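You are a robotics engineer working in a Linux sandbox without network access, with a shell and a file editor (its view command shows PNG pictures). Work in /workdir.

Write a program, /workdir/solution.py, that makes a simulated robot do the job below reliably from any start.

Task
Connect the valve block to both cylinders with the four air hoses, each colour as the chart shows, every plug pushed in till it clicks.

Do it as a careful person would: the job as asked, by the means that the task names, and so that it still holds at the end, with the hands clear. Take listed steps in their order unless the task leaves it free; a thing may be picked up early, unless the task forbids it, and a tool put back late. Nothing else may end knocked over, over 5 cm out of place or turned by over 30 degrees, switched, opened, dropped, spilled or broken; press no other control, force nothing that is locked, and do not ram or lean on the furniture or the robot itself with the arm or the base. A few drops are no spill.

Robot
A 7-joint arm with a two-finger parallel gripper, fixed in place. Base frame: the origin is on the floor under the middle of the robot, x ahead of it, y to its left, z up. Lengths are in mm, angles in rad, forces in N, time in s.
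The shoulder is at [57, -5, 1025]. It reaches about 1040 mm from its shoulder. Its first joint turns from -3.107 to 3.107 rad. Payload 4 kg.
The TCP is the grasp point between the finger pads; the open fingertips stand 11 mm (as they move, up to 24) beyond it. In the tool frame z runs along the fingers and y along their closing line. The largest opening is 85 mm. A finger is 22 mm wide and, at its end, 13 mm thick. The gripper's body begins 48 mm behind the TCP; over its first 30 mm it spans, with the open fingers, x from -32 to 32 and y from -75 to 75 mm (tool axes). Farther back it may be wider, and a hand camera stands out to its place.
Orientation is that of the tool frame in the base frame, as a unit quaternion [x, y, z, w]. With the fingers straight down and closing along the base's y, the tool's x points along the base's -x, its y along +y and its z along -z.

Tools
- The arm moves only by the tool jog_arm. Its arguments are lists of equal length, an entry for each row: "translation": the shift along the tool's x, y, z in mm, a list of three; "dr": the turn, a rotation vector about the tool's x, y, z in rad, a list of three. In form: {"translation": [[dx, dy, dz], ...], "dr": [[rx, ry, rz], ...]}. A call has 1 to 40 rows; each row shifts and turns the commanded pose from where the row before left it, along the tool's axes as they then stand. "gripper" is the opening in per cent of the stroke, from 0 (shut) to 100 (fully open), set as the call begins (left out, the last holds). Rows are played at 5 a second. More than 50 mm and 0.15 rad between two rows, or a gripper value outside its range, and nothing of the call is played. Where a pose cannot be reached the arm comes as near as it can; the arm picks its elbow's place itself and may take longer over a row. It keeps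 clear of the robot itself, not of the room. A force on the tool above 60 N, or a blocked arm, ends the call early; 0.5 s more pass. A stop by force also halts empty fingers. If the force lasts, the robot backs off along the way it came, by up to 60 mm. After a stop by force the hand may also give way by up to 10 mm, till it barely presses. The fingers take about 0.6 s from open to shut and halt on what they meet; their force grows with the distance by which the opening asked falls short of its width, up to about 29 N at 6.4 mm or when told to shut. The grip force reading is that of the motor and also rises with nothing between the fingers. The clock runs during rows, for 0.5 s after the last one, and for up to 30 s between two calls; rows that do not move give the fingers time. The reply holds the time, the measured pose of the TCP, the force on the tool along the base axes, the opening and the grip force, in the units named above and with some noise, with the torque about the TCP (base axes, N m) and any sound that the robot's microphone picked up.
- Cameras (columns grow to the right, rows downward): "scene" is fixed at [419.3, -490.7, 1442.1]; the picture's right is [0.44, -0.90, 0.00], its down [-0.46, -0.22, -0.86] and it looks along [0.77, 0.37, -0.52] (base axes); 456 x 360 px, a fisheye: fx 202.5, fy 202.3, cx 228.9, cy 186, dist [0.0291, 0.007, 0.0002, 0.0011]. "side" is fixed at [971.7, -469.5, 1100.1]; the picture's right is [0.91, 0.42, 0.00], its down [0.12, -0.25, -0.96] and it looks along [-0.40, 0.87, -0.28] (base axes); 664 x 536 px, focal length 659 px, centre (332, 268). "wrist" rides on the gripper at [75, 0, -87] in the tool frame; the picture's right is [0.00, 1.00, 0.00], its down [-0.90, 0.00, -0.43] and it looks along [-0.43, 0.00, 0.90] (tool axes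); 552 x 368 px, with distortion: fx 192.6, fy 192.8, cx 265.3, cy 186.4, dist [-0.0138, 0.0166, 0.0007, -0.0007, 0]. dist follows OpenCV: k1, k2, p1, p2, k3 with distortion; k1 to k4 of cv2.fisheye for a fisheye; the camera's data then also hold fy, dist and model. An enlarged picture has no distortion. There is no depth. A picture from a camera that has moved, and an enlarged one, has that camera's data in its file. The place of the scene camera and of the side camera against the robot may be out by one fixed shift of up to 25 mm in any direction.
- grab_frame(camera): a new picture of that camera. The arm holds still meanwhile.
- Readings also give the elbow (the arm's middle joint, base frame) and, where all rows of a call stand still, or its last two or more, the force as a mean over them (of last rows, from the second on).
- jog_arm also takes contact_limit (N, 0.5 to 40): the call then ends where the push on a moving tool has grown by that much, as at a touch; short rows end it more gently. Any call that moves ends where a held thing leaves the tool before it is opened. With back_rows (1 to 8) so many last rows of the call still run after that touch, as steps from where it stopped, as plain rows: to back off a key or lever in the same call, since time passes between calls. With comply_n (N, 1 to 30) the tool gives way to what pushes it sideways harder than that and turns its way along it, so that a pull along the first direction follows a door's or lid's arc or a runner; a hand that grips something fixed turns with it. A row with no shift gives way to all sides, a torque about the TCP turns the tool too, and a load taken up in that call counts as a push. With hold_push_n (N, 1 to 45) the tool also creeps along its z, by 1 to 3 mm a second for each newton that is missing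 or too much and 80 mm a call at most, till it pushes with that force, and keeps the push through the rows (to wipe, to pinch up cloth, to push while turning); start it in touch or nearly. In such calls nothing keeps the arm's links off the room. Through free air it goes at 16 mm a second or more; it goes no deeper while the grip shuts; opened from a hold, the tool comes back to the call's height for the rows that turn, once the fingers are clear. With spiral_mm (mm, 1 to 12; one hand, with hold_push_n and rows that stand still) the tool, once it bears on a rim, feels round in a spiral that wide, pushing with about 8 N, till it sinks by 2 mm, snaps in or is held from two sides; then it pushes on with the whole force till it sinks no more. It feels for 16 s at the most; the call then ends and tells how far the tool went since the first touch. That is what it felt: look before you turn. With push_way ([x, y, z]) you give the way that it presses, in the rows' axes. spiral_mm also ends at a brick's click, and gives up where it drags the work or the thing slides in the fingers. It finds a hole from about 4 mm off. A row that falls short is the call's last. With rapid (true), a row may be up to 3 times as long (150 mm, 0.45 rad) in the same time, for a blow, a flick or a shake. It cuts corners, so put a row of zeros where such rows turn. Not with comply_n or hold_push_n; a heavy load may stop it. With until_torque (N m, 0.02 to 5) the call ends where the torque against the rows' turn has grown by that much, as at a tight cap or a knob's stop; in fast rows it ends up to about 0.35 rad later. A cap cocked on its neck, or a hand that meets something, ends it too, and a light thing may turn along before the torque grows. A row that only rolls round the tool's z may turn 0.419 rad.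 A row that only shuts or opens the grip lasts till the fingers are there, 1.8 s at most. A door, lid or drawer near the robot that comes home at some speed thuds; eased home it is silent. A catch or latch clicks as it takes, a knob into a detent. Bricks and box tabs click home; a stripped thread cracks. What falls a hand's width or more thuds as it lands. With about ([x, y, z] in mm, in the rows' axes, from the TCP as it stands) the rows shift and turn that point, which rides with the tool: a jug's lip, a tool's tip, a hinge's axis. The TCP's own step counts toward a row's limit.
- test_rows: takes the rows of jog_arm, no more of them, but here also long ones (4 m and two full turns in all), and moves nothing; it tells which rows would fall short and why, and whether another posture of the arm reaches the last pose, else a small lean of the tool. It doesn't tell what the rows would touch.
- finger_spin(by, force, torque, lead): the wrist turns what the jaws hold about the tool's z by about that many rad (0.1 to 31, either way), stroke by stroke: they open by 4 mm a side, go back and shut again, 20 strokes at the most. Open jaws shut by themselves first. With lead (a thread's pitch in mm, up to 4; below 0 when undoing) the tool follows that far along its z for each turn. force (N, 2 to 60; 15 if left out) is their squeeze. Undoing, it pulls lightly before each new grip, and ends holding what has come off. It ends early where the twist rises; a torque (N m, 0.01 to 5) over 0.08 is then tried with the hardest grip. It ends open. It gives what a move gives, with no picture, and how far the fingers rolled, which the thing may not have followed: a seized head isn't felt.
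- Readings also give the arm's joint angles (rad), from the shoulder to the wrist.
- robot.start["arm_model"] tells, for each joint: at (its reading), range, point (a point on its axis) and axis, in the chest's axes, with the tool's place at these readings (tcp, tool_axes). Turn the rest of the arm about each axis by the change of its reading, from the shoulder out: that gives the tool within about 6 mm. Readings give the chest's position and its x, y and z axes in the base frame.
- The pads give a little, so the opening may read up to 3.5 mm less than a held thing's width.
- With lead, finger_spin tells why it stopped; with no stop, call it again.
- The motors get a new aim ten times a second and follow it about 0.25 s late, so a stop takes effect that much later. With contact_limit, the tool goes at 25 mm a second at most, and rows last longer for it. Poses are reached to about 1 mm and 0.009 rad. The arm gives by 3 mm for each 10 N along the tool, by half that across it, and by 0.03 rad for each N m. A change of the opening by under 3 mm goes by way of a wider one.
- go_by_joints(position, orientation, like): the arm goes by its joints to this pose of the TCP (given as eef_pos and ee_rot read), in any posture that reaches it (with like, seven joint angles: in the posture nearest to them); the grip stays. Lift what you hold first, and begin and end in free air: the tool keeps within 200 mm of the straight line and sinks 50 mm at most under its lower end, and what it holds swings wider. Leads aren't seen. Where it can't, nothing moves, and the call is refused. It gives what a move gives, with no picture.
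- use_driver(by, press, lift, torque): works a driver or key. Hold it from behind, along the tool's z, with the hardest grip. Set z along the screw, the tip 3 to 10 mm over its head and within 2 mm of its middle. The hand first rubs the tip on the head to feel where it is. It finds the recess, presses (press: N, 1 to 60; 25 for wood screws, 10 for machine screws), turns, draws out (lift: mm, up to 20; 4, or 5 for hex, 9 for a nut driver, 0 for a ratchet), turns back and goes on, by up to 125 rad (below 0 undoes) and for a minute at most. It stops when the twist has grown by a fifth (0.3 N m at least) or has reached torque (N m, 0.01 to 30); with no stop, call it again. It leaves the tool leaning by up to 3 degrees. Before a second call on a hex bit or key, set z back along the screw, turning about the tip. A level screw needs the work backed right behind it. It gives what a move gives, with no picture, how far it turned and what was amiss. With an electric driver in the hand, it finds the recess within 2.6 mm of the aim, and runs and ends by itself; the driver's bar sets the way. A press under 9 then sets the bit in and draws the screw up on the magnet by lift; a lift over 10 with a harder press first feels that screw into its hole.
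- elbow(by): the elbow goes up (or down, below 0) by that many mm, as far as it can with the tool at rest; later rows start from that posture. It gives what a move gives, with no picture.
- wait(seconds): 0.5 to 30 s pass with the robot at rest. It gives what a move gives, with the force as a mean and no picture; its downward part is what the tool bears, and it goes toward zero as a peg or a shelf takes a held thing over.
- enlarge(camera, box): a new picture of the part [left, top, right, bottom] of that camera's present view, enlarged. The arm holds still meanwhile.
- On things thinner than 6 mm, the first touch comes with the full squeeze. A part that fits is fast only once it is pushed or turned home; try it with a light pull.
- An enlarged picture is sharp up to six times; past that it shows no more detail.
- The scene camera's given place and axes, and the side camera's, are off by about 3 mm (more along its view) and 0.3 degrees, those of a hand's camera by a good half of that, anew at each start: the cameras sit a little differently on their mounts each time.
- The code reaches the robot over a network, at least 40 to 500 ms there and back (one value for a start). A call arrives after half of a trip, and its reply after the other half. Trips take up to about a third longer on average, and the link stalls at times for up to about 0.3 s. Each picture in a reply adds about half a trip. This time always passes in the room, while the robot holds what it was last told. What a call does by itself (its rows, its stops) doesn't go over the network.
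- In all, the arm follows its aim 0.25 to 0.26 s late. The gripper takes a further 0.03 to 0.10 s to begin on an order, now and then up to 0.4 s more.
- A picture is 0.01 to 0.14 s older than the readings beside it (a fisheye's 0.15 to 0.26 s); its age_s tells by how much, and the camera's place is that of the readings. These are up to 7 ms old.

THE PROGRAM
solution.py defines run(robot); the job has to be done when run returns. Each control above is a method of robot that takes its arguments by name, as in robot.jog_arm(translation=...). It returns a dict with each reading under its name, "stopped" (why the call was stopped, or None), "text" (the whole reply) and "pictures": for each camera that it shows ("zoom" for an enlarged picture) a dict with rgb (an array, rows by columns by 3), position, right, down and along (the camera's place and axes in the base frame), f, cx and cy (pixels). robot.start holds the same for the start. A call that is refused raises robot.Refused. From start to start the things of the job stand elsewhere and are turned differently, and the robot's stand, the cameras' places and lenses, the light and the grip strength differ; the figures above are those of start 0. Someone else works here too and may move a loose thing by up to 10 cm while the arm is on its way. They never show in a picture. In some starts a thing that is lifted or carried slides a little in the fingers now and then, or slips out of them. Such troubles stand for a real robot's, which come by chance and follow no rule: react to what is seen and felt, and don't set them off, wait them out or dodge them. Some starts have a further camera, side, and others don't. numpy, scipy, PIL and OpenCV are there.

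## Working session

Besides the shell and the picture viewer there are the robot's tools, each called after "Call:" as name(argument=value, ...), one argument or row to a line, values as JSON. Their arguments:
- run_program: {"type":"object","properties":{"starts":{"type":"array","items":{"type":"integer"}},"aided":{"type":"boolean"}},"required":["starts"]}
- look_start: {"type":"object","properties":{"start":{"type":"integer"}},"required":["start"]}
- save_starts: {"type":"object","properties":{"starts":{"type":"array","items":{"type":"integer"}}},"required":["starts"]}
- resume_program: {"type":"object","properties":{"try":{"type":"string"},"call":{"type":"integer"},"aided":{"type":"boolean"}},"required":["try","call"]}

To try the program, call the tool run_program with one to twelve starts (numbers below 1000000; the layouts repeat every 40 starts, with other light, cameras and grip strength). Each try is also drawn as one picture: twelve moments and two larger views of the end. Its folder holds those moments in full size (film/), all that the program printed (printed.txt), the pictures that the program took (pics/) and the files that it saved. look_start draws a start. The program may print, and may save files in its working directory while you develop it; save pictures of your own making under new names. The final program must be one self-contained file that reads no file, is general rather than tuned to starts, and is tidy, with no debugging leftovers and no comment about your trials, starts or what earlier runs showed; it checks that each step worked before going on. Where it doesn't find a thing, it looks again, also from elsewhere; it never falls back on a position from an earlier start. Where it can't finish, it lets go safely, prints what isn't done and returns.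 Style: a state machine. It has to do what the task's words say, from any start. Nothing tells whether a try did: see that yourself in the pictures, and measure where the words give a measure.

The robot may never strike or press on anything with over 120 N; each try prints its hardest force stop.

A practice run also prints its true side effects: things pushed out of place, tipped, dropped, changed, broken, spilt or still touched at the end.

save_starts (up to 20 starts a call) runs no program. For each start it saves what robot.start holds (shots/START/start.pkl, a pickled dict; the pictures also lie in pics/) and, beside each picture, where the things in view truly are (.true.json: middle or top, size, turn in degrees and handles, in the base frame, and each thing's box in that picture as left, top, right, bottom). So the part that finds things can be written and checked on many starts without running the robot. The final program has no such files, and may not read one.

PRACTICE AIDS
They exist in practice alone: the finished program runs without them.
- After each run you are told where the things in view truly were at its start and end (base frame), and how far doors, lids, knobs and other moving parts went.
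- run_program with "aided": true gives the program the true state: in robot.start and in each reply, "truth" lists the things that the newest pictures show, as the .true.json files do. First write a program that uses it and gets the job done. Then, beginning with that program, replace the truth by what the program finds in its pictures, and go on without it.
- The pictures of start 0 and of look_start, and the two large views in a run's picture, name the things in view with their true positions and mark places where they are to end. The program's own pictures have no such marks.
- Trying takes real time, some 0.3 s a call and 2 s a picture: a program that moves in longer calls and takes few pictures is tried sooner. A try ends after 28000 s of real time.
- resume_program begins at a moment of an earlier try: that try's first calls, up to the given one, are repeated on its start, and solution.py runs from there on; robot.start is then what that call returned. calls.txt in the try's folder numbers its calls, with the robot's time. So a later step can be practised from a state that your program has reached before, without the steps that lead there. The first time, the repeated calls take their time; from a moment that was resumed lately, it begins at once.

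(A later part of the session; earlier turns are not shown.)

Call:
run_program(
  starts=[221,56,1005,1018,1023,1025,1037,1022,1039,1034,1029,1013],
  aided=false,
)

```text
start 221: the program ran to its end; ended at 57 s after 21 calls; force stops 0; side effects: none; picture: runs/048_start221/film.png
truly, at the start (base frame, mm): red air hose middle [699.0, 228.0, 743.0]; red plug middle [574.0, 238.0, 747.0], turned -42.0 degrees; red plug middle [611.0, 204.0, 747.0], turned -42.0 degrees; blue air hose middle [225.0, 594.0, 743.0]; blue plug middle [115.0, 524.0, 747.0], turned -46.0 degrees; blue plug middle [150.0, 488.0, 747.0], turned -46.0 degrees; yellow air hose middle [370.0, 697.0, 744.0]; yellow plug middle [256.0, 635.0, 748.0], turned -50.0 degrees; yellow plug middle [287.0, 597.0, 747.0], turned -51.0 degrees; green air hose middle [882.0, 140.0, 743.0]; green plug middle [768.0, 76.0, 747.0], turned -50.0 degrees; green plug middle [801.0, 38.0, 747.0], turned -50.0 degrees
truly, at the end (base frame, mm): red air hose middle [699.0, 228.0, 743.0]; red plug middle [574.0, 238.0, 747.0], turned -42.0 degrees; red plug middle [611.0, 204.0, 747.0], turned -42.0 degrees; blue air hose middle [225.0, 594.0, 743.0]; blue plug middle [115.0, 524.0, 747.0], turned -46.0 degrees; blue plug middle [150.0, 488.0, 747.0], turned -46.0 degrees; yellow air hose middle [370.0, 697.0, 744.0]; yellow plug middle [256.0, 635.0, 748.0], turned -50.0 degrees; yellow plug middle [287.0, 597.0, 747.0], turned -51.0 degrees; green air hose middle [882.0, 140.0, 743.0]; green plug middle [768.0, 76.0, 747.0], turned -50.0 degrees; green plug middle [801.0, 38.0, 747.0], turned -50.0 degrees
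EARLY ok {'search': 1, 'ports': 3, 'chart': 1, 'chartz': 1} [2, 2, 2, 2]

start 56: the program ran to its end; ended at 55 s after 24 calls; force stops 0; side effects: none; picture: runs/048_start56/film.png
truly, at the start (base frame, mm): red air hose middle [570.0, 198.0, 743.0]; red plug middle [455.0, 139.0, 747.0], turned -21.0 degrees; red plug middle [501.0, 121.0, 747.0], turned -21.0 degrees; blue air hose middle [198.0, 738.0, 743.0]; blue plug middle [84.0, 673.0, 747.0], turned -50.0 degrees; blue plug middle [117.0, 635.0, 747.0], turned -50.0 degrees; yellow air hose middle [188.0, 588.0, 743.0]; yellow plug middle [69.0, 564.0, 747.0], turned -81.0 degrees; yellow plug middle [77.0, 515.0, 747.0], turned -81.0 degrees; green air hose middle [729.0, 53.0, 743.0]; green plug middle [599.0, 62.0, 747.0], turned -83.0 degrees; green plug middle [605.0, 13.0, 747.0], turned -83.0 degrees
truly, at the end (base frame, mm): red air hose middle [570.0, 198.0, 743.0]; red plug middle [455.0, 139.0, 747.0], turned -21.0 degrees; red plug middle [501.0, 121.0, 747.0], turned -21.0 degrees; blue air hose middle [198.0, 738.0, 743.0]; blue plug middle [84.0, 673.0, 747.0], turned -50.0 degrees; blue plug middle [117.0, 635.0, 747.0], turned -50.0 degrees; yellow air hose middle [188.0, 588.0, 743.0]; yellow plug middle [69.0, 564.0, 747.0], turned -81.0 degrees; yellow plug middle [77.0, 515.0, 747.0], turned -81.0 degrees; green air hose middle [729.0, 53.0, 743.0]; green plug middle [599.0, 62.0, 747.0], turned -83.0 degrees; green plug middle [605.0, 13.0, 747.0], turned -83.0 degrees
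EARLY ok {'search': 2, 'ports': 3, 'chart': 1, 'chartz': 1} [2, 2, 2, 2]

start 1005: the program ran to its end; ended at 46 s after 18 calls; force stops 0; side effects: none; picture: runs/048_start1005/film.png
truly, at the start (base frame, mm): red air hose middle [570.0, 177.0, 743.0]; red plug middle [445.0, 132.0, 747.0], turned -35.0 degrees; red plug middle [486.0, 103.0, 747.0], turned -35.0 degrees; blue air hose middle [72.0, 717.0, 743.0]; blue plug middle [-32.0, 638.0, 747.0], turned -42.0 degrees; blue plug middle [5.0, 605.0, 747.0], turned -42.0 degrees; yellow air hose middle [183.0, 633.0, 743.0]; yellow plug middle [75.0, 560.0, 747.0], turned -45.0 degrees; yellow plug middle [111.0, 525.0, 747.0], turned -45.0 degrees; green air hose middle [718.0, 112.0, 743.0]; green plug middle [603.0, 50.0, 747.0], turned -51.0 degrees; green plug middle [634.0, 11.0, 747.0], turned -51.0 degrees
truly, at the end (base frame, mm): red air hose middle [570.0, 177.0, 743.0]; red plug middle [445.0, 132.0, 747.0], turned -35.0 degrees; red plug middle [486.0, 103.0, 747.0], turned -35.0 degrees; blue air hose middle [72.0, 717.0, 743.0]; blue plug middle [-32.0, 638.0, 747.0], turned -42.0 degrees; blue plug middle [5.0, 605.0, 747.0], turned -42.0 degrees; yellow air hose middle [183.0, 633.0, 743.0]; yellow plug middle [75.0, 560.0, 747.0], turned -45.0 degrees; yellow plug middle [111.0, 525.0, 747.0], turned -45.0 degrees; green air hose middle [718.0, 112.0, 743.0]; green plug middle [603.0, 50.0, 747.0], turned -51.0 degrees; green plug middle [634.0, 11.0, 747.0], turned -51.0 degrees
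EARLY ok {'search': 0, 'ports': 3, 'chart': 1, 'chartz': 1} [2, 2, 2, 2]

start 1018: the program ran to its end; ended at 48 s after 18 calls; force stops 0; side effects: none; picture: runs/048_start1018/film.png
truly, at the start (base frame, mm): red air hose middle [760.0, 150.0, 743.0]; red plug middle [633.0, 196.0, 747.0], turned -100.0 degrees; red plug middle [632.0, 127.0, 747.0], turned -91.0 degrees; blue air hose middle [103.0, 715.0, 743.0]; blue plug middle [29.0, 608.0, 747.0], turned -24.0 degrees; blue plug middle [74.0, 588.0, 747.0], turned -24.0 degrees; yellow air hose middle [253.0, 653.0, 743.0]; yellow plug middle [226.0, 540.0, 747.0], turned -20.0 degrees; yellow plug middle [273.0, 523.0, 747.0], turned -20.0 degrees; green air hose middle [767.0, 169.0, 747.0]; green plug middle [669.0, 82.0, 748.0], turned -42.0 degrees; green plug middle [708.0, 53.0, 748.0], turned -36.0 degrees
truly, at the end (base frame, mm): red air hose middle [760.0, 150.0, 743.0]; red plug middle [633.0, 196.0, 747.0], turned -100.0 degrees; red plug middle [632.0, 127.0, 747.0], turned -91.0 degrees; blue air hose middle [103.0, 715.0, 743.0]; blue plug middle [29.0, 608.0, 747.0], turned -24.0 degrees; blue plug middle [74.0, 588.0, 747.0], turned -24.0 degrees; yellow air hose middle [253.0, 653.0, 743.0]; yellow plug middle [226.0, 540.0, 747.0], turned -20.0 degrees; yellow plug middle [273.0, 523.0, 747.0], turned -20.0 degrees; green air hose middle [767.0, 169.0, 747.0]; green plug middle [669.0, 82.0, 748.0], turned -42.0 degrees; green plug middle [708.0, 53.0, 748.0], turned -36.0 degrees; hose chart middle [564.0, 665.0, 873.0], turned -27.0 degrees
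EARLY ok {'search': 0, 'ports': 3, 'chart': 1, 'chartz': 1} [2, 2, 2, 2]

start 1023: the program ran to its end; ended at 51 s after 18 calls; force stops 0; side effects: none; picture: runs/048_start1023/film.png
truly, at the start (base frame, mm): red air hose middle [646.0, 162.0, 743.0]; red plug middle [515.0, 184.0, 747.0], turned -74.0 degrees; red plug middle [529.0, 136.0, 747.0], turned -74.0 degrees; blue air hose middle [241.0, 687.0, 745.0]; blue plug middle [122.0, 656.0, 749.0], turned 98.0 degrees; blue plug middle [129.0, 625.0, 747.0], turned 123.0 degrees; yellow air hose middle [225.0, 585.0, 743.0]; yellow plug middle [109.0, 525.0, 747.0], turned -54.0 degrees; yellow plug middle [140.0, 486.0, 747.0], turned -52.0 degrees; green air hose middle [626.0, 70.0, 743.0]; green plug middle [522.0, -12.0, 747.0], turned -18.0 degrees; green plug middle [569.0, -27.0, 747.0], turned -17.0 degrees
truly, at the end (base frame, mm): red air hose middle [646.0, 162.0, 743.0]; red plug middle [515.0, 184.0, 747.0], turned -74.0 degrees; red plug middle [529.0, 136.0, 747.0], turned -74.0 degrees; blue air hose middle [241.0, 687.0, 745.0]; blue plug middle [122.0, 656.0, 749.0], turned 98.0 degrees; blue plug middle [129.0, 625.0, 747.0], turned 123.0 degrees; yellow air hose middle [225.0, 585.0, 743.0]; yellow plug middle [109.0, 525.0, 747.0], turned -54.0 degrees; yellow plug middle [140.0, 486.0, 747.0], turned -52.0 degrees; green air hose middle [626.0, 70.0, 743.0]; green plug middle [522.0, -12.0, 747.0], turned -18.0 degrees; green plug middle [569.0, -27.0, 747.0], turned -17.0 degrees
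EARLY ok {'search': 0, 'ports': 3, 'chart': 1, 'chartz': 1} [2, 2, 2, 2]

start 1025: the program ran to its end; ended at 52 s after 33 calls; force stops 0; side effects: none; picture: runs/048_start1025/film.png
truly, at the start (base frame, mm): red air hose middle [500.0, 296.0, 778.0]; red plug middle [447.0, 202.0, 747.0], turned -15.0 degrees; red plug middle [496.0, 189.0, 747.0], turned -15.0 degrees; blue air hose middle [16.0, 674.0, 743.0]; blue plug middle [-102.0, 620.0, 747.0], turned -55.0 degrees; blue plug middle [-73.0, 580.0, 747.0], turned -55.0 degrees; yellow air hose middle [163.0, 680.0, 743.0]; yellow plug middle [76.0, 599.0, 747.0], turned -53.0 degrees; yellow plug middle [106.0, 559.0, 747.0], turned -53.0 degrees; green air hose middle [569.0, 170.0, 743.0]; green plug middle [445.0, 131.0, 747.0], turned -62.0 degrees; green plug middle [468.0, 87.0, 747.0], turned -62.0 degrees
truly, at the end (base frame, mm): red air hose middle [500.0, 296.0, 778.0]; red plug middle [447.0, 202.0, 747.0], turned -15.0 degrees; red plug middle [496.0, 189.0, 747.0], turned -15.0 degrees; blue air hose middle [16.0, 674.0, 743.0]; blue plug middle [-102.0, 620.0, 747.0], turned -55.0 degrees; blue plug middle [-73.0, 580.0, 747.0], turned -55.0 degrees; yellow air hose middle [163.0, 680.0, 743.0]; yellow plug middle [76.0, 599.0, 747.0], turned -53.0 degrees; yellow plug middle [106.0, 559.0, 747.0], turned -53.0 degrees; green air hose middle [569.0, 170.0, 743.0]; green plug middle [445.0, 131.0, 747.0], turned -62.0 degrees; green plug middle [468.0, 87.0, 747.0], turned -62.0 degrees; hose chart middle [501.0, 598.0, 873.0], turned -58.0 degrees
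Not done: no hose is connected, since the chart could not be read.

start 1037: the program ran to its end; ended at 46 s after 18 calls; force stops 0; side effects: none; picture: runs/048_start1037/film.png
truly, at the start (base frame, mm): red air hose middle [677.0, 193.0, 743.0]; red plug middle [584.0, 101.0, 747.0], turned -34.0 degrees; red plug middle [626.0, 73.0, 747.0], turned -34.0 degrees; blue air hose middle [157.0, 673.0, 745.0]; blue plug middle [27.0, 673.0, 747.0], turned -79.0 degrees; blue plug middle [36.0, 628.0, 747.0], turned -80.0 degrees; yellow air hose middle [229.0, 665.0, 745.0]; yellow plug middle [137.0, 582.0, 747.0], turned -38.0 degrees; yellow plug middle [146.0, 563.0, 747.0], turned -47.0 degrees; green air hose middle [771.0, 144.0, 743.0]; green plug middle [670.0, 62.0, 747.0], turned -40.0 degrees; green plug middle [708.0, 30.0, 747.0], turned -40.0 degrees
truly, at the end (base frame, mm): red air hose middle [677.0, 193.0, 743.0]; red plug middle [584.0, 101.0, 747.0], turned -34.0 degrees; red plug middle [626.0, 73.0, 747.0], turned -34.0 degrees; blue air hose middle [157.0, 673.0, 745.0]; blue plug middle [27.0, 673.0, 747.0], turned -79.0 degrees; blue plug middle [36.0, 628.0, 747.0], turned -80.0 degrees; yellow air hose middle [229.0, 665.0, 745.0]; yellow plug middle [137.0, 582.0, 747.0], turned -38.0 degrees; yellow plug middle [146.0, 563.0, 747.0], turned -47.0 degrees; green air hose middle [771.0, 144.0, 743.0]; green plug middle [670.0, 62.0, 747.0], turned -40.0 degrees; green plug middle [708.0, 30.0, 747.0], turned -40.0 degrees
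EARLY ok {'search': 0, 'ports': 3, 'chart': 1, 'chartz': 1} [2, 2, 2, 2]

start 1022: the program ran to its end; ended at 44 s after 18 calls; force stops 0; side effects: none; picture: runs/048_start1022/film.png
truly, at the start (base frame, mm): red air hose middle [431.0, -195.0, 743.0]; red plug middle [342.0, -133.0, 747.0], turned -59.0 degrees; red plug middle [368.0, -175.0, 747.0], turned -59.0 degrees; blue air hose middle [548.0, 497.0, 743.0]; blue plug middle [419.0, 515.0, 747.0], turned -87.0 degrees; blue plug middle [422.0, 465.0, 747.0], turned -87.0 degrees; yellow air hose middle [423.0, 331.0, 743.0]; yellow plug middle [315.0, 392.0, 747.0], turned -119.0 degrees; yellow plug middle [291.0, 349.0, 747.0], turned -119.0 degrees; green air hose middle [395.0, -314.0, 743.0]; green plug middle [286.0, -243.0, 747.0], turned -112.0 degrees; green plug middle [267.0, -290.0, 747.0], turned -112.0 degrees; hose chart middle [690.0, 3.0, 873.0], turned -95.0 degrees
truly, at the end (base frame, mm): red air hose middle [431.0, -195.0, 743.0]; red plug middle [342.0, -133.0, 747.0], turned -59.0 degrees; red plug middle [368.0, -175.0, 747.0], turned -59.0 degrees; blue air hose middle [548.0, 497.0, 743.0]; blue plug middle [419.0, 515.0, 747.0], turned -87.0 degrees; blue plug middle [422.0, 465.0, 747.0], turned -87.0 degrees; yellow air hose middle [423.0, 331.0, 743.0]; yellow plug middle [315.0, 392.0, 747.0], turned -119.0 degrees; yellow plug middle [291.0, 349.0, 747.0], turned -119.0 degrees; green air hose middle [395.0, -314.0, 743.0]; green plug middle [286.0, -243.0, 747.0], turned -112.0 degrees; green plug middle [267.0, -290.0, 747.0], turned -112.0 degrees
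EARLY ok {'search': 0, 'ports': 3, 'chart': 1, 'chartz': 1} [2, 2, 2, 2]

start 1039: the program ran to its end; ended at 40 s after 18 calls; force stops 0; side effects: none; picture: runs/048_start1039/film.png
truly, at the start (base frame, mm): red air hose middle [466.0, -343.0, 743.0]; red plug middle [355.0, -270.0, 747.0], turned -85.0 degrees; red plug middle [359.0, -320.0, 747.0], turned -85.0 degrees; blue air hose middle [515.0, 350.0, 743.0]; blue plug middle [387.0, 371.0, 747.0], turned -88.0 degrees; blue plug middle [388.0, 321.0, 747.0], turned -88.0 degrees; yellow air hose middle [585.0, 295.0, 743.0]; yellow plug middle [456.0, 286.0, 747.0], turned -75.0 degrees; yellow plug middle [468.0, 238.0, 747.0], turned -75.0 degrees; green air hose middle [462.0, -627.0, 743.0]; green plug middle [379.0, -527.0, 747.0], turned -130.0 degrees; green plug middle [347.0, -565.0, 747.0], turned -130.0 degrees
truly, at the end (base frame, mm): red air hose middle [466.0, -343.0, 743.0]; red plug middle [355.0, -270.0, 747.0], turned -85.0 degrees; red plug middle [359.0, -320.0, 747.0], turned -85.0 degrees; blue air hose middle [515.0, 350.0, 743.0]; blue plug middle [387.0, 371.0, 747.0], turned -88.0 degrees; blue plug middle [388.0, 321.0, 747.0], turned -88.0 degrees; yellow air hose middle [585.0, 295.0, 743.0]; yellow plug middle [456.0, 286.0, 747.0], turned -75.0 degrees; yellow plug middle [468.0, 238.0, 747.0], turned -75.0 degrees; green air hose middle [462.0, -627.0, 743.0]; green plug middle [379.0, -527.0, 747.0], turned -130.0 degrees; green plug middle [347.0, -565.0, 747.0], turned -130.0 degrees
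EARLY ok {'search': 0, 'ports': 3, 'chart': 1, 'chartz': 1} [2, 2, 2, 2]

start 1034: the program ran to its end; ended at 38 s after 18 calls; force stops 0; side effects: none; picture: runs/048_start1034/film.png
truly, at the start (base frame, mm): red air hose middle [566.0, -261.0, 743.0]; red plug middle [437.0, -234.0, 747.0], turned -89.0 degrees; red plug middle [438.0, -283.0, 747.0], turned -89.0 degrees; blue air hose middle [572.0, 379.0, 743.0]; blue plug middle [468.0, 458.0, 747.0], turned -116.0 degrees; blue plug middle [446.0, 413.0, 747.0], turned -116.0 degrees; yellow air hose middle [433.0, 299.0, 743.0]; yellow plug middle [316.0, 347.0, 747.0], turned -102.0 degrees; yellow plug middle [306.0, 298.0, 747.0], turned -102.0 degrees; green air hose middle [474.0, -318.0, 743.0]; green plug middle [347.0, -279.0, 747.0], turned -90.0 degrees; green plug middle [347.0, -329.0, 747.0], turned -90.0 degrees
truly, at the end (base frame, mm): red air hose middle [566.0, -261.0, 743.0]; red plug middle [437.0, -234.0, 747.0], turned -89.0 degrees; red plug middle [438.0, -283.0, 747.0], turned -89.0 degrees; blue air hose middle [572.0, 379.0, 743.0]; blue plug middle [468.0, 458.0, 747.0], turned -116.0 degrees; blue plug middle [446.0, 413.0, 747.0], turned -116.0 degrees; yellow air hose middle [433.0, 299.0, 743.0]; yellow plug middle [316.0, 347.0, 747.0], turned -102.0 degrees; yellow plug middle [306.0, 298.0, 747.0], turned -102.0 degrees; green air hose middle [474.0, -318.0, 743.0]; green plug middle [347.0, -279.0, 747.0], turned -90.0 degrees; green plug middle [347.0, -329.0, 747.0], turned -90.0 degrees
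EARLY ok {'search': 0, 'ports': 3, 'chart': 1, 'chartz': 1} [2, 2, 2, 2]

start 1029: the program ran to its end; ended at 52 s after 21 calls; force stops 0; side effects: none; picture: runs/048_start1029/film.png
truly, at the start (base frame, mm): red air hose middle [730.0, 239.0, 743.0]; red plug middle [632.0, 153.0, 747.0], turned -38.0 degrees; red plug middle [672.0, 122.0, 747.0], turned -38.0 degrees; blue air hose middle [154.0, 786.0, 743.0]; blue plug middle [62.0, 695.0, 747.0], turned -34.0 degrees; blue plug middle [103.0, 666.0, 747.0], turned -34.0 degrees; yellow air hose middle [175.0, 657.0, 743.0]; yellow plug middle [52.0, 619.0, 747.0], turned -64.0 degrees; yellow plug middle [74.0, 574.0, 747.0], turned -64.0 degrees; green air hose middle [629.0, 130.0, 746.0]; green plug middle [504.0, 94.0, 747.0], turned -60.0 degrees; green plug middle [529.0, 50.0, 747.0], turned -60.0 degrees
truly, at the end (base frame, mm): red air hose middle [730.0, 239.0, 743.0]; red plug middle [632.0, 153.0, 747.0], turned -38.0 degrees; red plug middle [672.0, 122.0, 747.0], turned -38.0 degrees; blue air hose middle [154.0, 786.0, 743.0]; blue plug middle [62.0, 695.0, 747.0], turned -34.0 degrees; blue plug middle [103.0, 666.0, 747.0], turned -34.0 degrees; yellow air hose middle [175.0, 657.0, 743.0]; yellow plug middle [52.0, 619.0, 747.0], turned -64.0 degrees; yellow plug middle [74.0, 574.0, 747.0], turned -64.0 degrees; green air hose middle [629.0, 130.0, 746.0]; green plug middle [504.0, 94.0, 747.0], turned -60.0 degrees; green plug middle [529.0, 50.0, 747.0], turned -60.0 degrees
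EARLY ok {'search': 1, 'ports': 3, 'chart': 1, 'chartz': 1} [2, 2, 2, 2]

start 1013: the program ran to its end; ended at 55 s after 21 calls; force stops 0; side effects: none; picture: runs/048_start1013/film.png
truly, at the start (base frame, mm): red air hose middle [513.0, 289.0, 743.0]; red plug middle [394.0, 250.0, 747.0], turned -23.0 degrees; red plug middle [440.0, 230.0, 747.0], turned -23.0 degrees; blue air hose middle [179.0, 781.0, 743.0]; blue plug middle [51.0, 756.0, 747.0], turned -68.0 degrees; blue plug middle [70.0, 710.0, 747.0], turned -68.0 degrees; yellow air hose middle [226.0, 574.0, 774.0]; yellow plug middle [115.0, 526.0, 747.0], turned -49.0 degrees; yellow plug middle [148.0, 488.0, 748.0], turned -49.0 degrees; green air hose middle [766.0, 236.0, 743.0]; green plug middle [638.0, 213.0, 747.0], turned -69.0 degrees; green plug middle [656.0, 167.0, 747.0], turned -69.0 degrees
truly, at the end (base frame, mm): red air hose middle [513.0, 289.0, 743.0]; red plug middle [394.0, 250.0, 747.0], turned -23.0 degrees; red plug middle [440.0, 230.0, 747.0], turned -23.0 degrees; blue air hose middle [179.0, 781.0, 743.0]; blue plug middle [51.0, 756.0, 747.0], turned -68.0 degrees; blue plug middle [70.0, 710.0, 747.0], turned -68.0 degrees; yellow air hose middle [226.0, 574.0, 774.0]; yellow plug middle [115.0, 526.0, 747.0], turned -49.0 degrees; yellow plug middle [148.0, 488.0, 748.0], turned -49.0 degrees; green air hose middle [766.0, 236.0, 743.0]; green plug middle [638.0, 213.0, 747.0], turned -69.0 degrees; green plug middle [656.0, 167.0, 747.0], turned -69.0 degrees; hose chart middle [485.0, 730.0, 873.0], turned -45.0 degrees
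EARLY ok {'search': 1, 'ports': 3, 'chart': 1, 'chartz': 1} [2, 2, 2, 2]
```

```bash
cd /workdir; grep -cE "refused|stopped|out of reach" runs/048_*/log.txt | tr '\n' ' '; for d in runs/048_*; do echo $d $(grep -c ^bore $d/log.txt) $(grep ^bore $d/log.txt | awk 'BEGIN{a=9;b=9}{if($3<a)a=$3; if($4<b)b=$4}END{print a,b}') $(grep ^rail $d/log.txt | awk '{print $NF}'); done
```

```text
runs/048_start1005/log.txt:0 runs/048_start1013/log.txt:2 runs/048_start1018/log.txt:0 runs/048_start1022/log.txt:0 runs/048_start1023/log.txt:0 runs/048_start1025/log.txt:6 runs/048_start1029/log.txt:1 runs/048_start1034/log.txt:0 runs/048_start1037/log.txt:0 runs/048_start1039/log.txt:0 runs/048_start221/log.txt:0 runs/048_start56/log.txt:0 runs/048_start1005 9 0.88 0.51 0.02
runs/048_start1013 10 0.87 0.49 0.03
runs/048_start1018 9 0.87 0.47 0.02
runs/048_start1022 9 0.89 0.48 0.03
runs/048_start1023 9 0.87 0.49 0.02
runs/048_start1025 10 0.88 0.49 0.06
runs/048_start1029 10 0.85 0.47 0.02
runs/048_start1034 10 0.83 0.46 0.04
runs/048_start1037 9 0.89 0.43 0.03
runs/048_start1039 9 0.87 0.50 0.03
runs/048_start221 9 0.87 0.48 0.03
runs/048_start56 9 0.87 0.45 0.04
```

```bash
cd /workdir; ls; ls src; wc -l src/*; cat build.sh; cat hook_early.py; cat runs/048_start1025/log.txt | head -100
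```

```text
aft.py
arm0.py
build.sh
chart_box.py
chk_rail.py
clk.py
clk2.py
cnt.py
colstat.py
dbg30.py
dbg49.py
devlib.py
dr.py
ed.py
edge.py
endsheet.py
exp.py
exp2.py
final.py
hook_early.py
hook_edge.py
hook_pull.py
hook_search.py
kin0.py
land.py
lib0.py
ls.py
mkres.py
ovl.py
pics
pp.sh
ps.sh
pst.py
pv.py
res.py
res_edge.py
rev.py
runs
sheet.py
shots
show.py
solution.py
src
src_024
src_028
src_031
src_033
src_038
src_041
src_042
src_046
start0
t1.py
t10.py
t2.py
t3.py
t4.py
t5.py
t6.py
t7.py
t8.py
t9.py
t_fit.py
t_rail.py
t_rail2.py
tmp
tri.py
zreal.py
a_head.py
b_plug.py
c_arm.py
d_plan.py
dev.py
e_job.py
  242 src/a_head.py
  228 src/b_plug.py
  250 src/c_arm.py
  218 src/d_plan.py
   33 src/dev.py
  600 src/e_job.py
 1571 total
#!/bin/bash
# build.sh [extra file]: dev build of solution.py
cd /workdir; cat src/[a-z]_*.py src/dev.py $1 > solution.py; python3 -c "import ast;ast.parse(open('solution.py').read())"

def _choose(job):
    ok=job.wiring=={'yellow': (0, 4), 'red': (1, 2), 'green': (5, 6), 'blue': (3, 7)}
    K=[k.split('_')[1] for k in _KEPT]
    print('EARLY','ok' if ok else job.wiring,{k:K.count(k) for k in('search','ports','chart','chartz')},[len(job.bench.plugs[c]) for c in COLOURS])
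    return State.DONE
Job.choose=_choose
== FIND_RAIL None None
  5 jump P([450.2 88.9 1100.0] 13 l0.40)  err[0.4 -0.5 -0.1] F[0.2 0.6 -0.5] gap 85.1 q3 0.8 q7 3.01 
  6 move P([450.2 88.9 1100.0] 13 l0.40)  err[0.4 -0.3 -0.1] F[0.4 -0.3 -0.1] gap 85.1 q3 0.8 q7 3.01 
pic 000_search
  10 jump P([331.9 293.6 1100.0] 47 l0.40)  err[0.0 0.1 -0.3] F[-0.2 -0.4 -0.8] gap 85.1 q3 0.8 q7 2.98 
  11 move P([331.9 293.6 1100.0] 47 l0.40)  err[0.1 0.0 -0.2] F[-0.2 -0.1 -0.0] gap 85.1 q3 0.8 q7 2.98 
pic 001_search
== MEASURE_PORTS None None
  15 move P([-80.0 -130.0 280.0] 2 l0.00)  err[0.9 1.9 -0.3] F[0.4 0.4 -0.7] gap 85.1 q3 1.8 q7 2.61 
  30 jump P([-80.0 -130.0 280.0] -331 l0.20)  err[-0.2 -0.3 -0.2] F[0.7 -0.6 0.0] gap 85.1 q3 0.0 q7 -2.48 
  33 move P([-70.0 -160.0 120.0] -334 l0.20)  err[-0.1 0.3 -0.0] F[0.4 -0.1 -0.7] gap 85.1 q3 -0.0 q7 -2.37 
pic 002_table
pic 003_ports
bore 5 0.91 0.49 0.88 -0.48
bore 7 0.90 0.53 0.54 -0.14
  36 move P([-60.0 -0.0 120.0] -360 l0.45)  err[-0.0 1.1 2.0] F[0.0 0.3 0.0] gap 85.1 q3 0.5 q7 -2.97 
pic 004_ports
bore 2 0.90 0.52 0.78 -1.65
bore 3 0.91 0.52 0.09 -1.59
bore 4 0.91 0.53 -0.36 -1.46
bore 5 0.91 0.51 -0.81 -1.39
  38 move P([-70.0 160.0 120.0] -377 l0.10)  err[95.4 -84.0 1.3] F[-0.1 -0.3 -0.1] gap 85.1 q3 0.7 q7 -3.03 out of reach, approached as far as the arm can: row 2 (row 2: the arm would meet the robot's body; short by 33.0 mm and 0.087 rad)
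pic 005_ports
bore 0 0.88 0.50 2.80 -1.90
bore 1 0.90 0.52 1.79 -1.75
bore 2 0.91 0.52 0.31 -1.53
bore 3 0.90 0.51 -0.24 -1.33
rail [331.2 446.5 739.7] 0.78 [1.7 -2.3 1.8] [0.9 -1.8 -0.4] 0.06
== READ_CHART None None
  40 move P([-10.0 0.0 280.0] -360 l0.80)  err[-57.6 -12.1 -155.6] F[0.4 0.4 0.0] gap 85.1 q3 0.7 q7 -3.03 out of reach, approached as far as the arm can: row 1 (row 1: the arm would meet the robot's body; short by 39.0 mm and 0.105 rad)
pic 006_chart
pic 007_chartz
pic 008_chartz
  42 move P([-10.0 -90.0 250.0] -360 l0.90)  err[-121.2 51.5 -125.6] F[-1.3 0.6 0.4] gap 85.1 q3 0.7 q7 -3.03 out of reach, approached as far as the arm can: row 1 (row 1: the arm would meet the robot's body; short by 36.0 mm and 0.105 rad)
pic 009_chart
pic 010_chartz
pic 011_chartz
  45 move P([-10.0 90.0 250.0] -360 l0.90)  err[6.0 -75.8 -125.6] F[-0.2 0.6 -0.4] gap 85.1 q3 0.7 q7 -3.03 out of reach, approached as far as the arm can: row 1 (row 1: the arm would meet the robot's body; short by 30.0 mm and 0.105 rad)
pic 012_chart
pic 013_chartz
pic 014_chartz
  48 move P([-10.0 0.0 200.0] -360 l1.00)  err[-57.6 -12.2 -75.6] F[0.2 -0.5 0.6] gap 85.1 q3 0.7 q7 -3.03 out of reach, approached as far as the arm can: row 1 (row 1: the arm would meet the robot's body; short by 19.0 mm and 0.122 rad)
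pic 015_chart
pic 016_chartz
pic 017_chartz
== PARK None None
  51 move P([-59.4 32.0 124.4] -363 l0.38) {'gripper': 100} err[0.0 0.0 0.0] F[-0.3 -0.0 -0.1] gap 85.1 q3 0.7 q7 -3.03 
  52 move P([-59.4 32.0 280.0] -363 l0.38)  err[0.0 0.1 -155.6] F[0.4 -0.1 -0.7] gap 85.1 q3 0.7 q7 -3.03 out of reach, approached as far as the arm can: row 1 (row 1: the arm would meet the robot's body; short by 39.0 mm and 0.0 rad)
```

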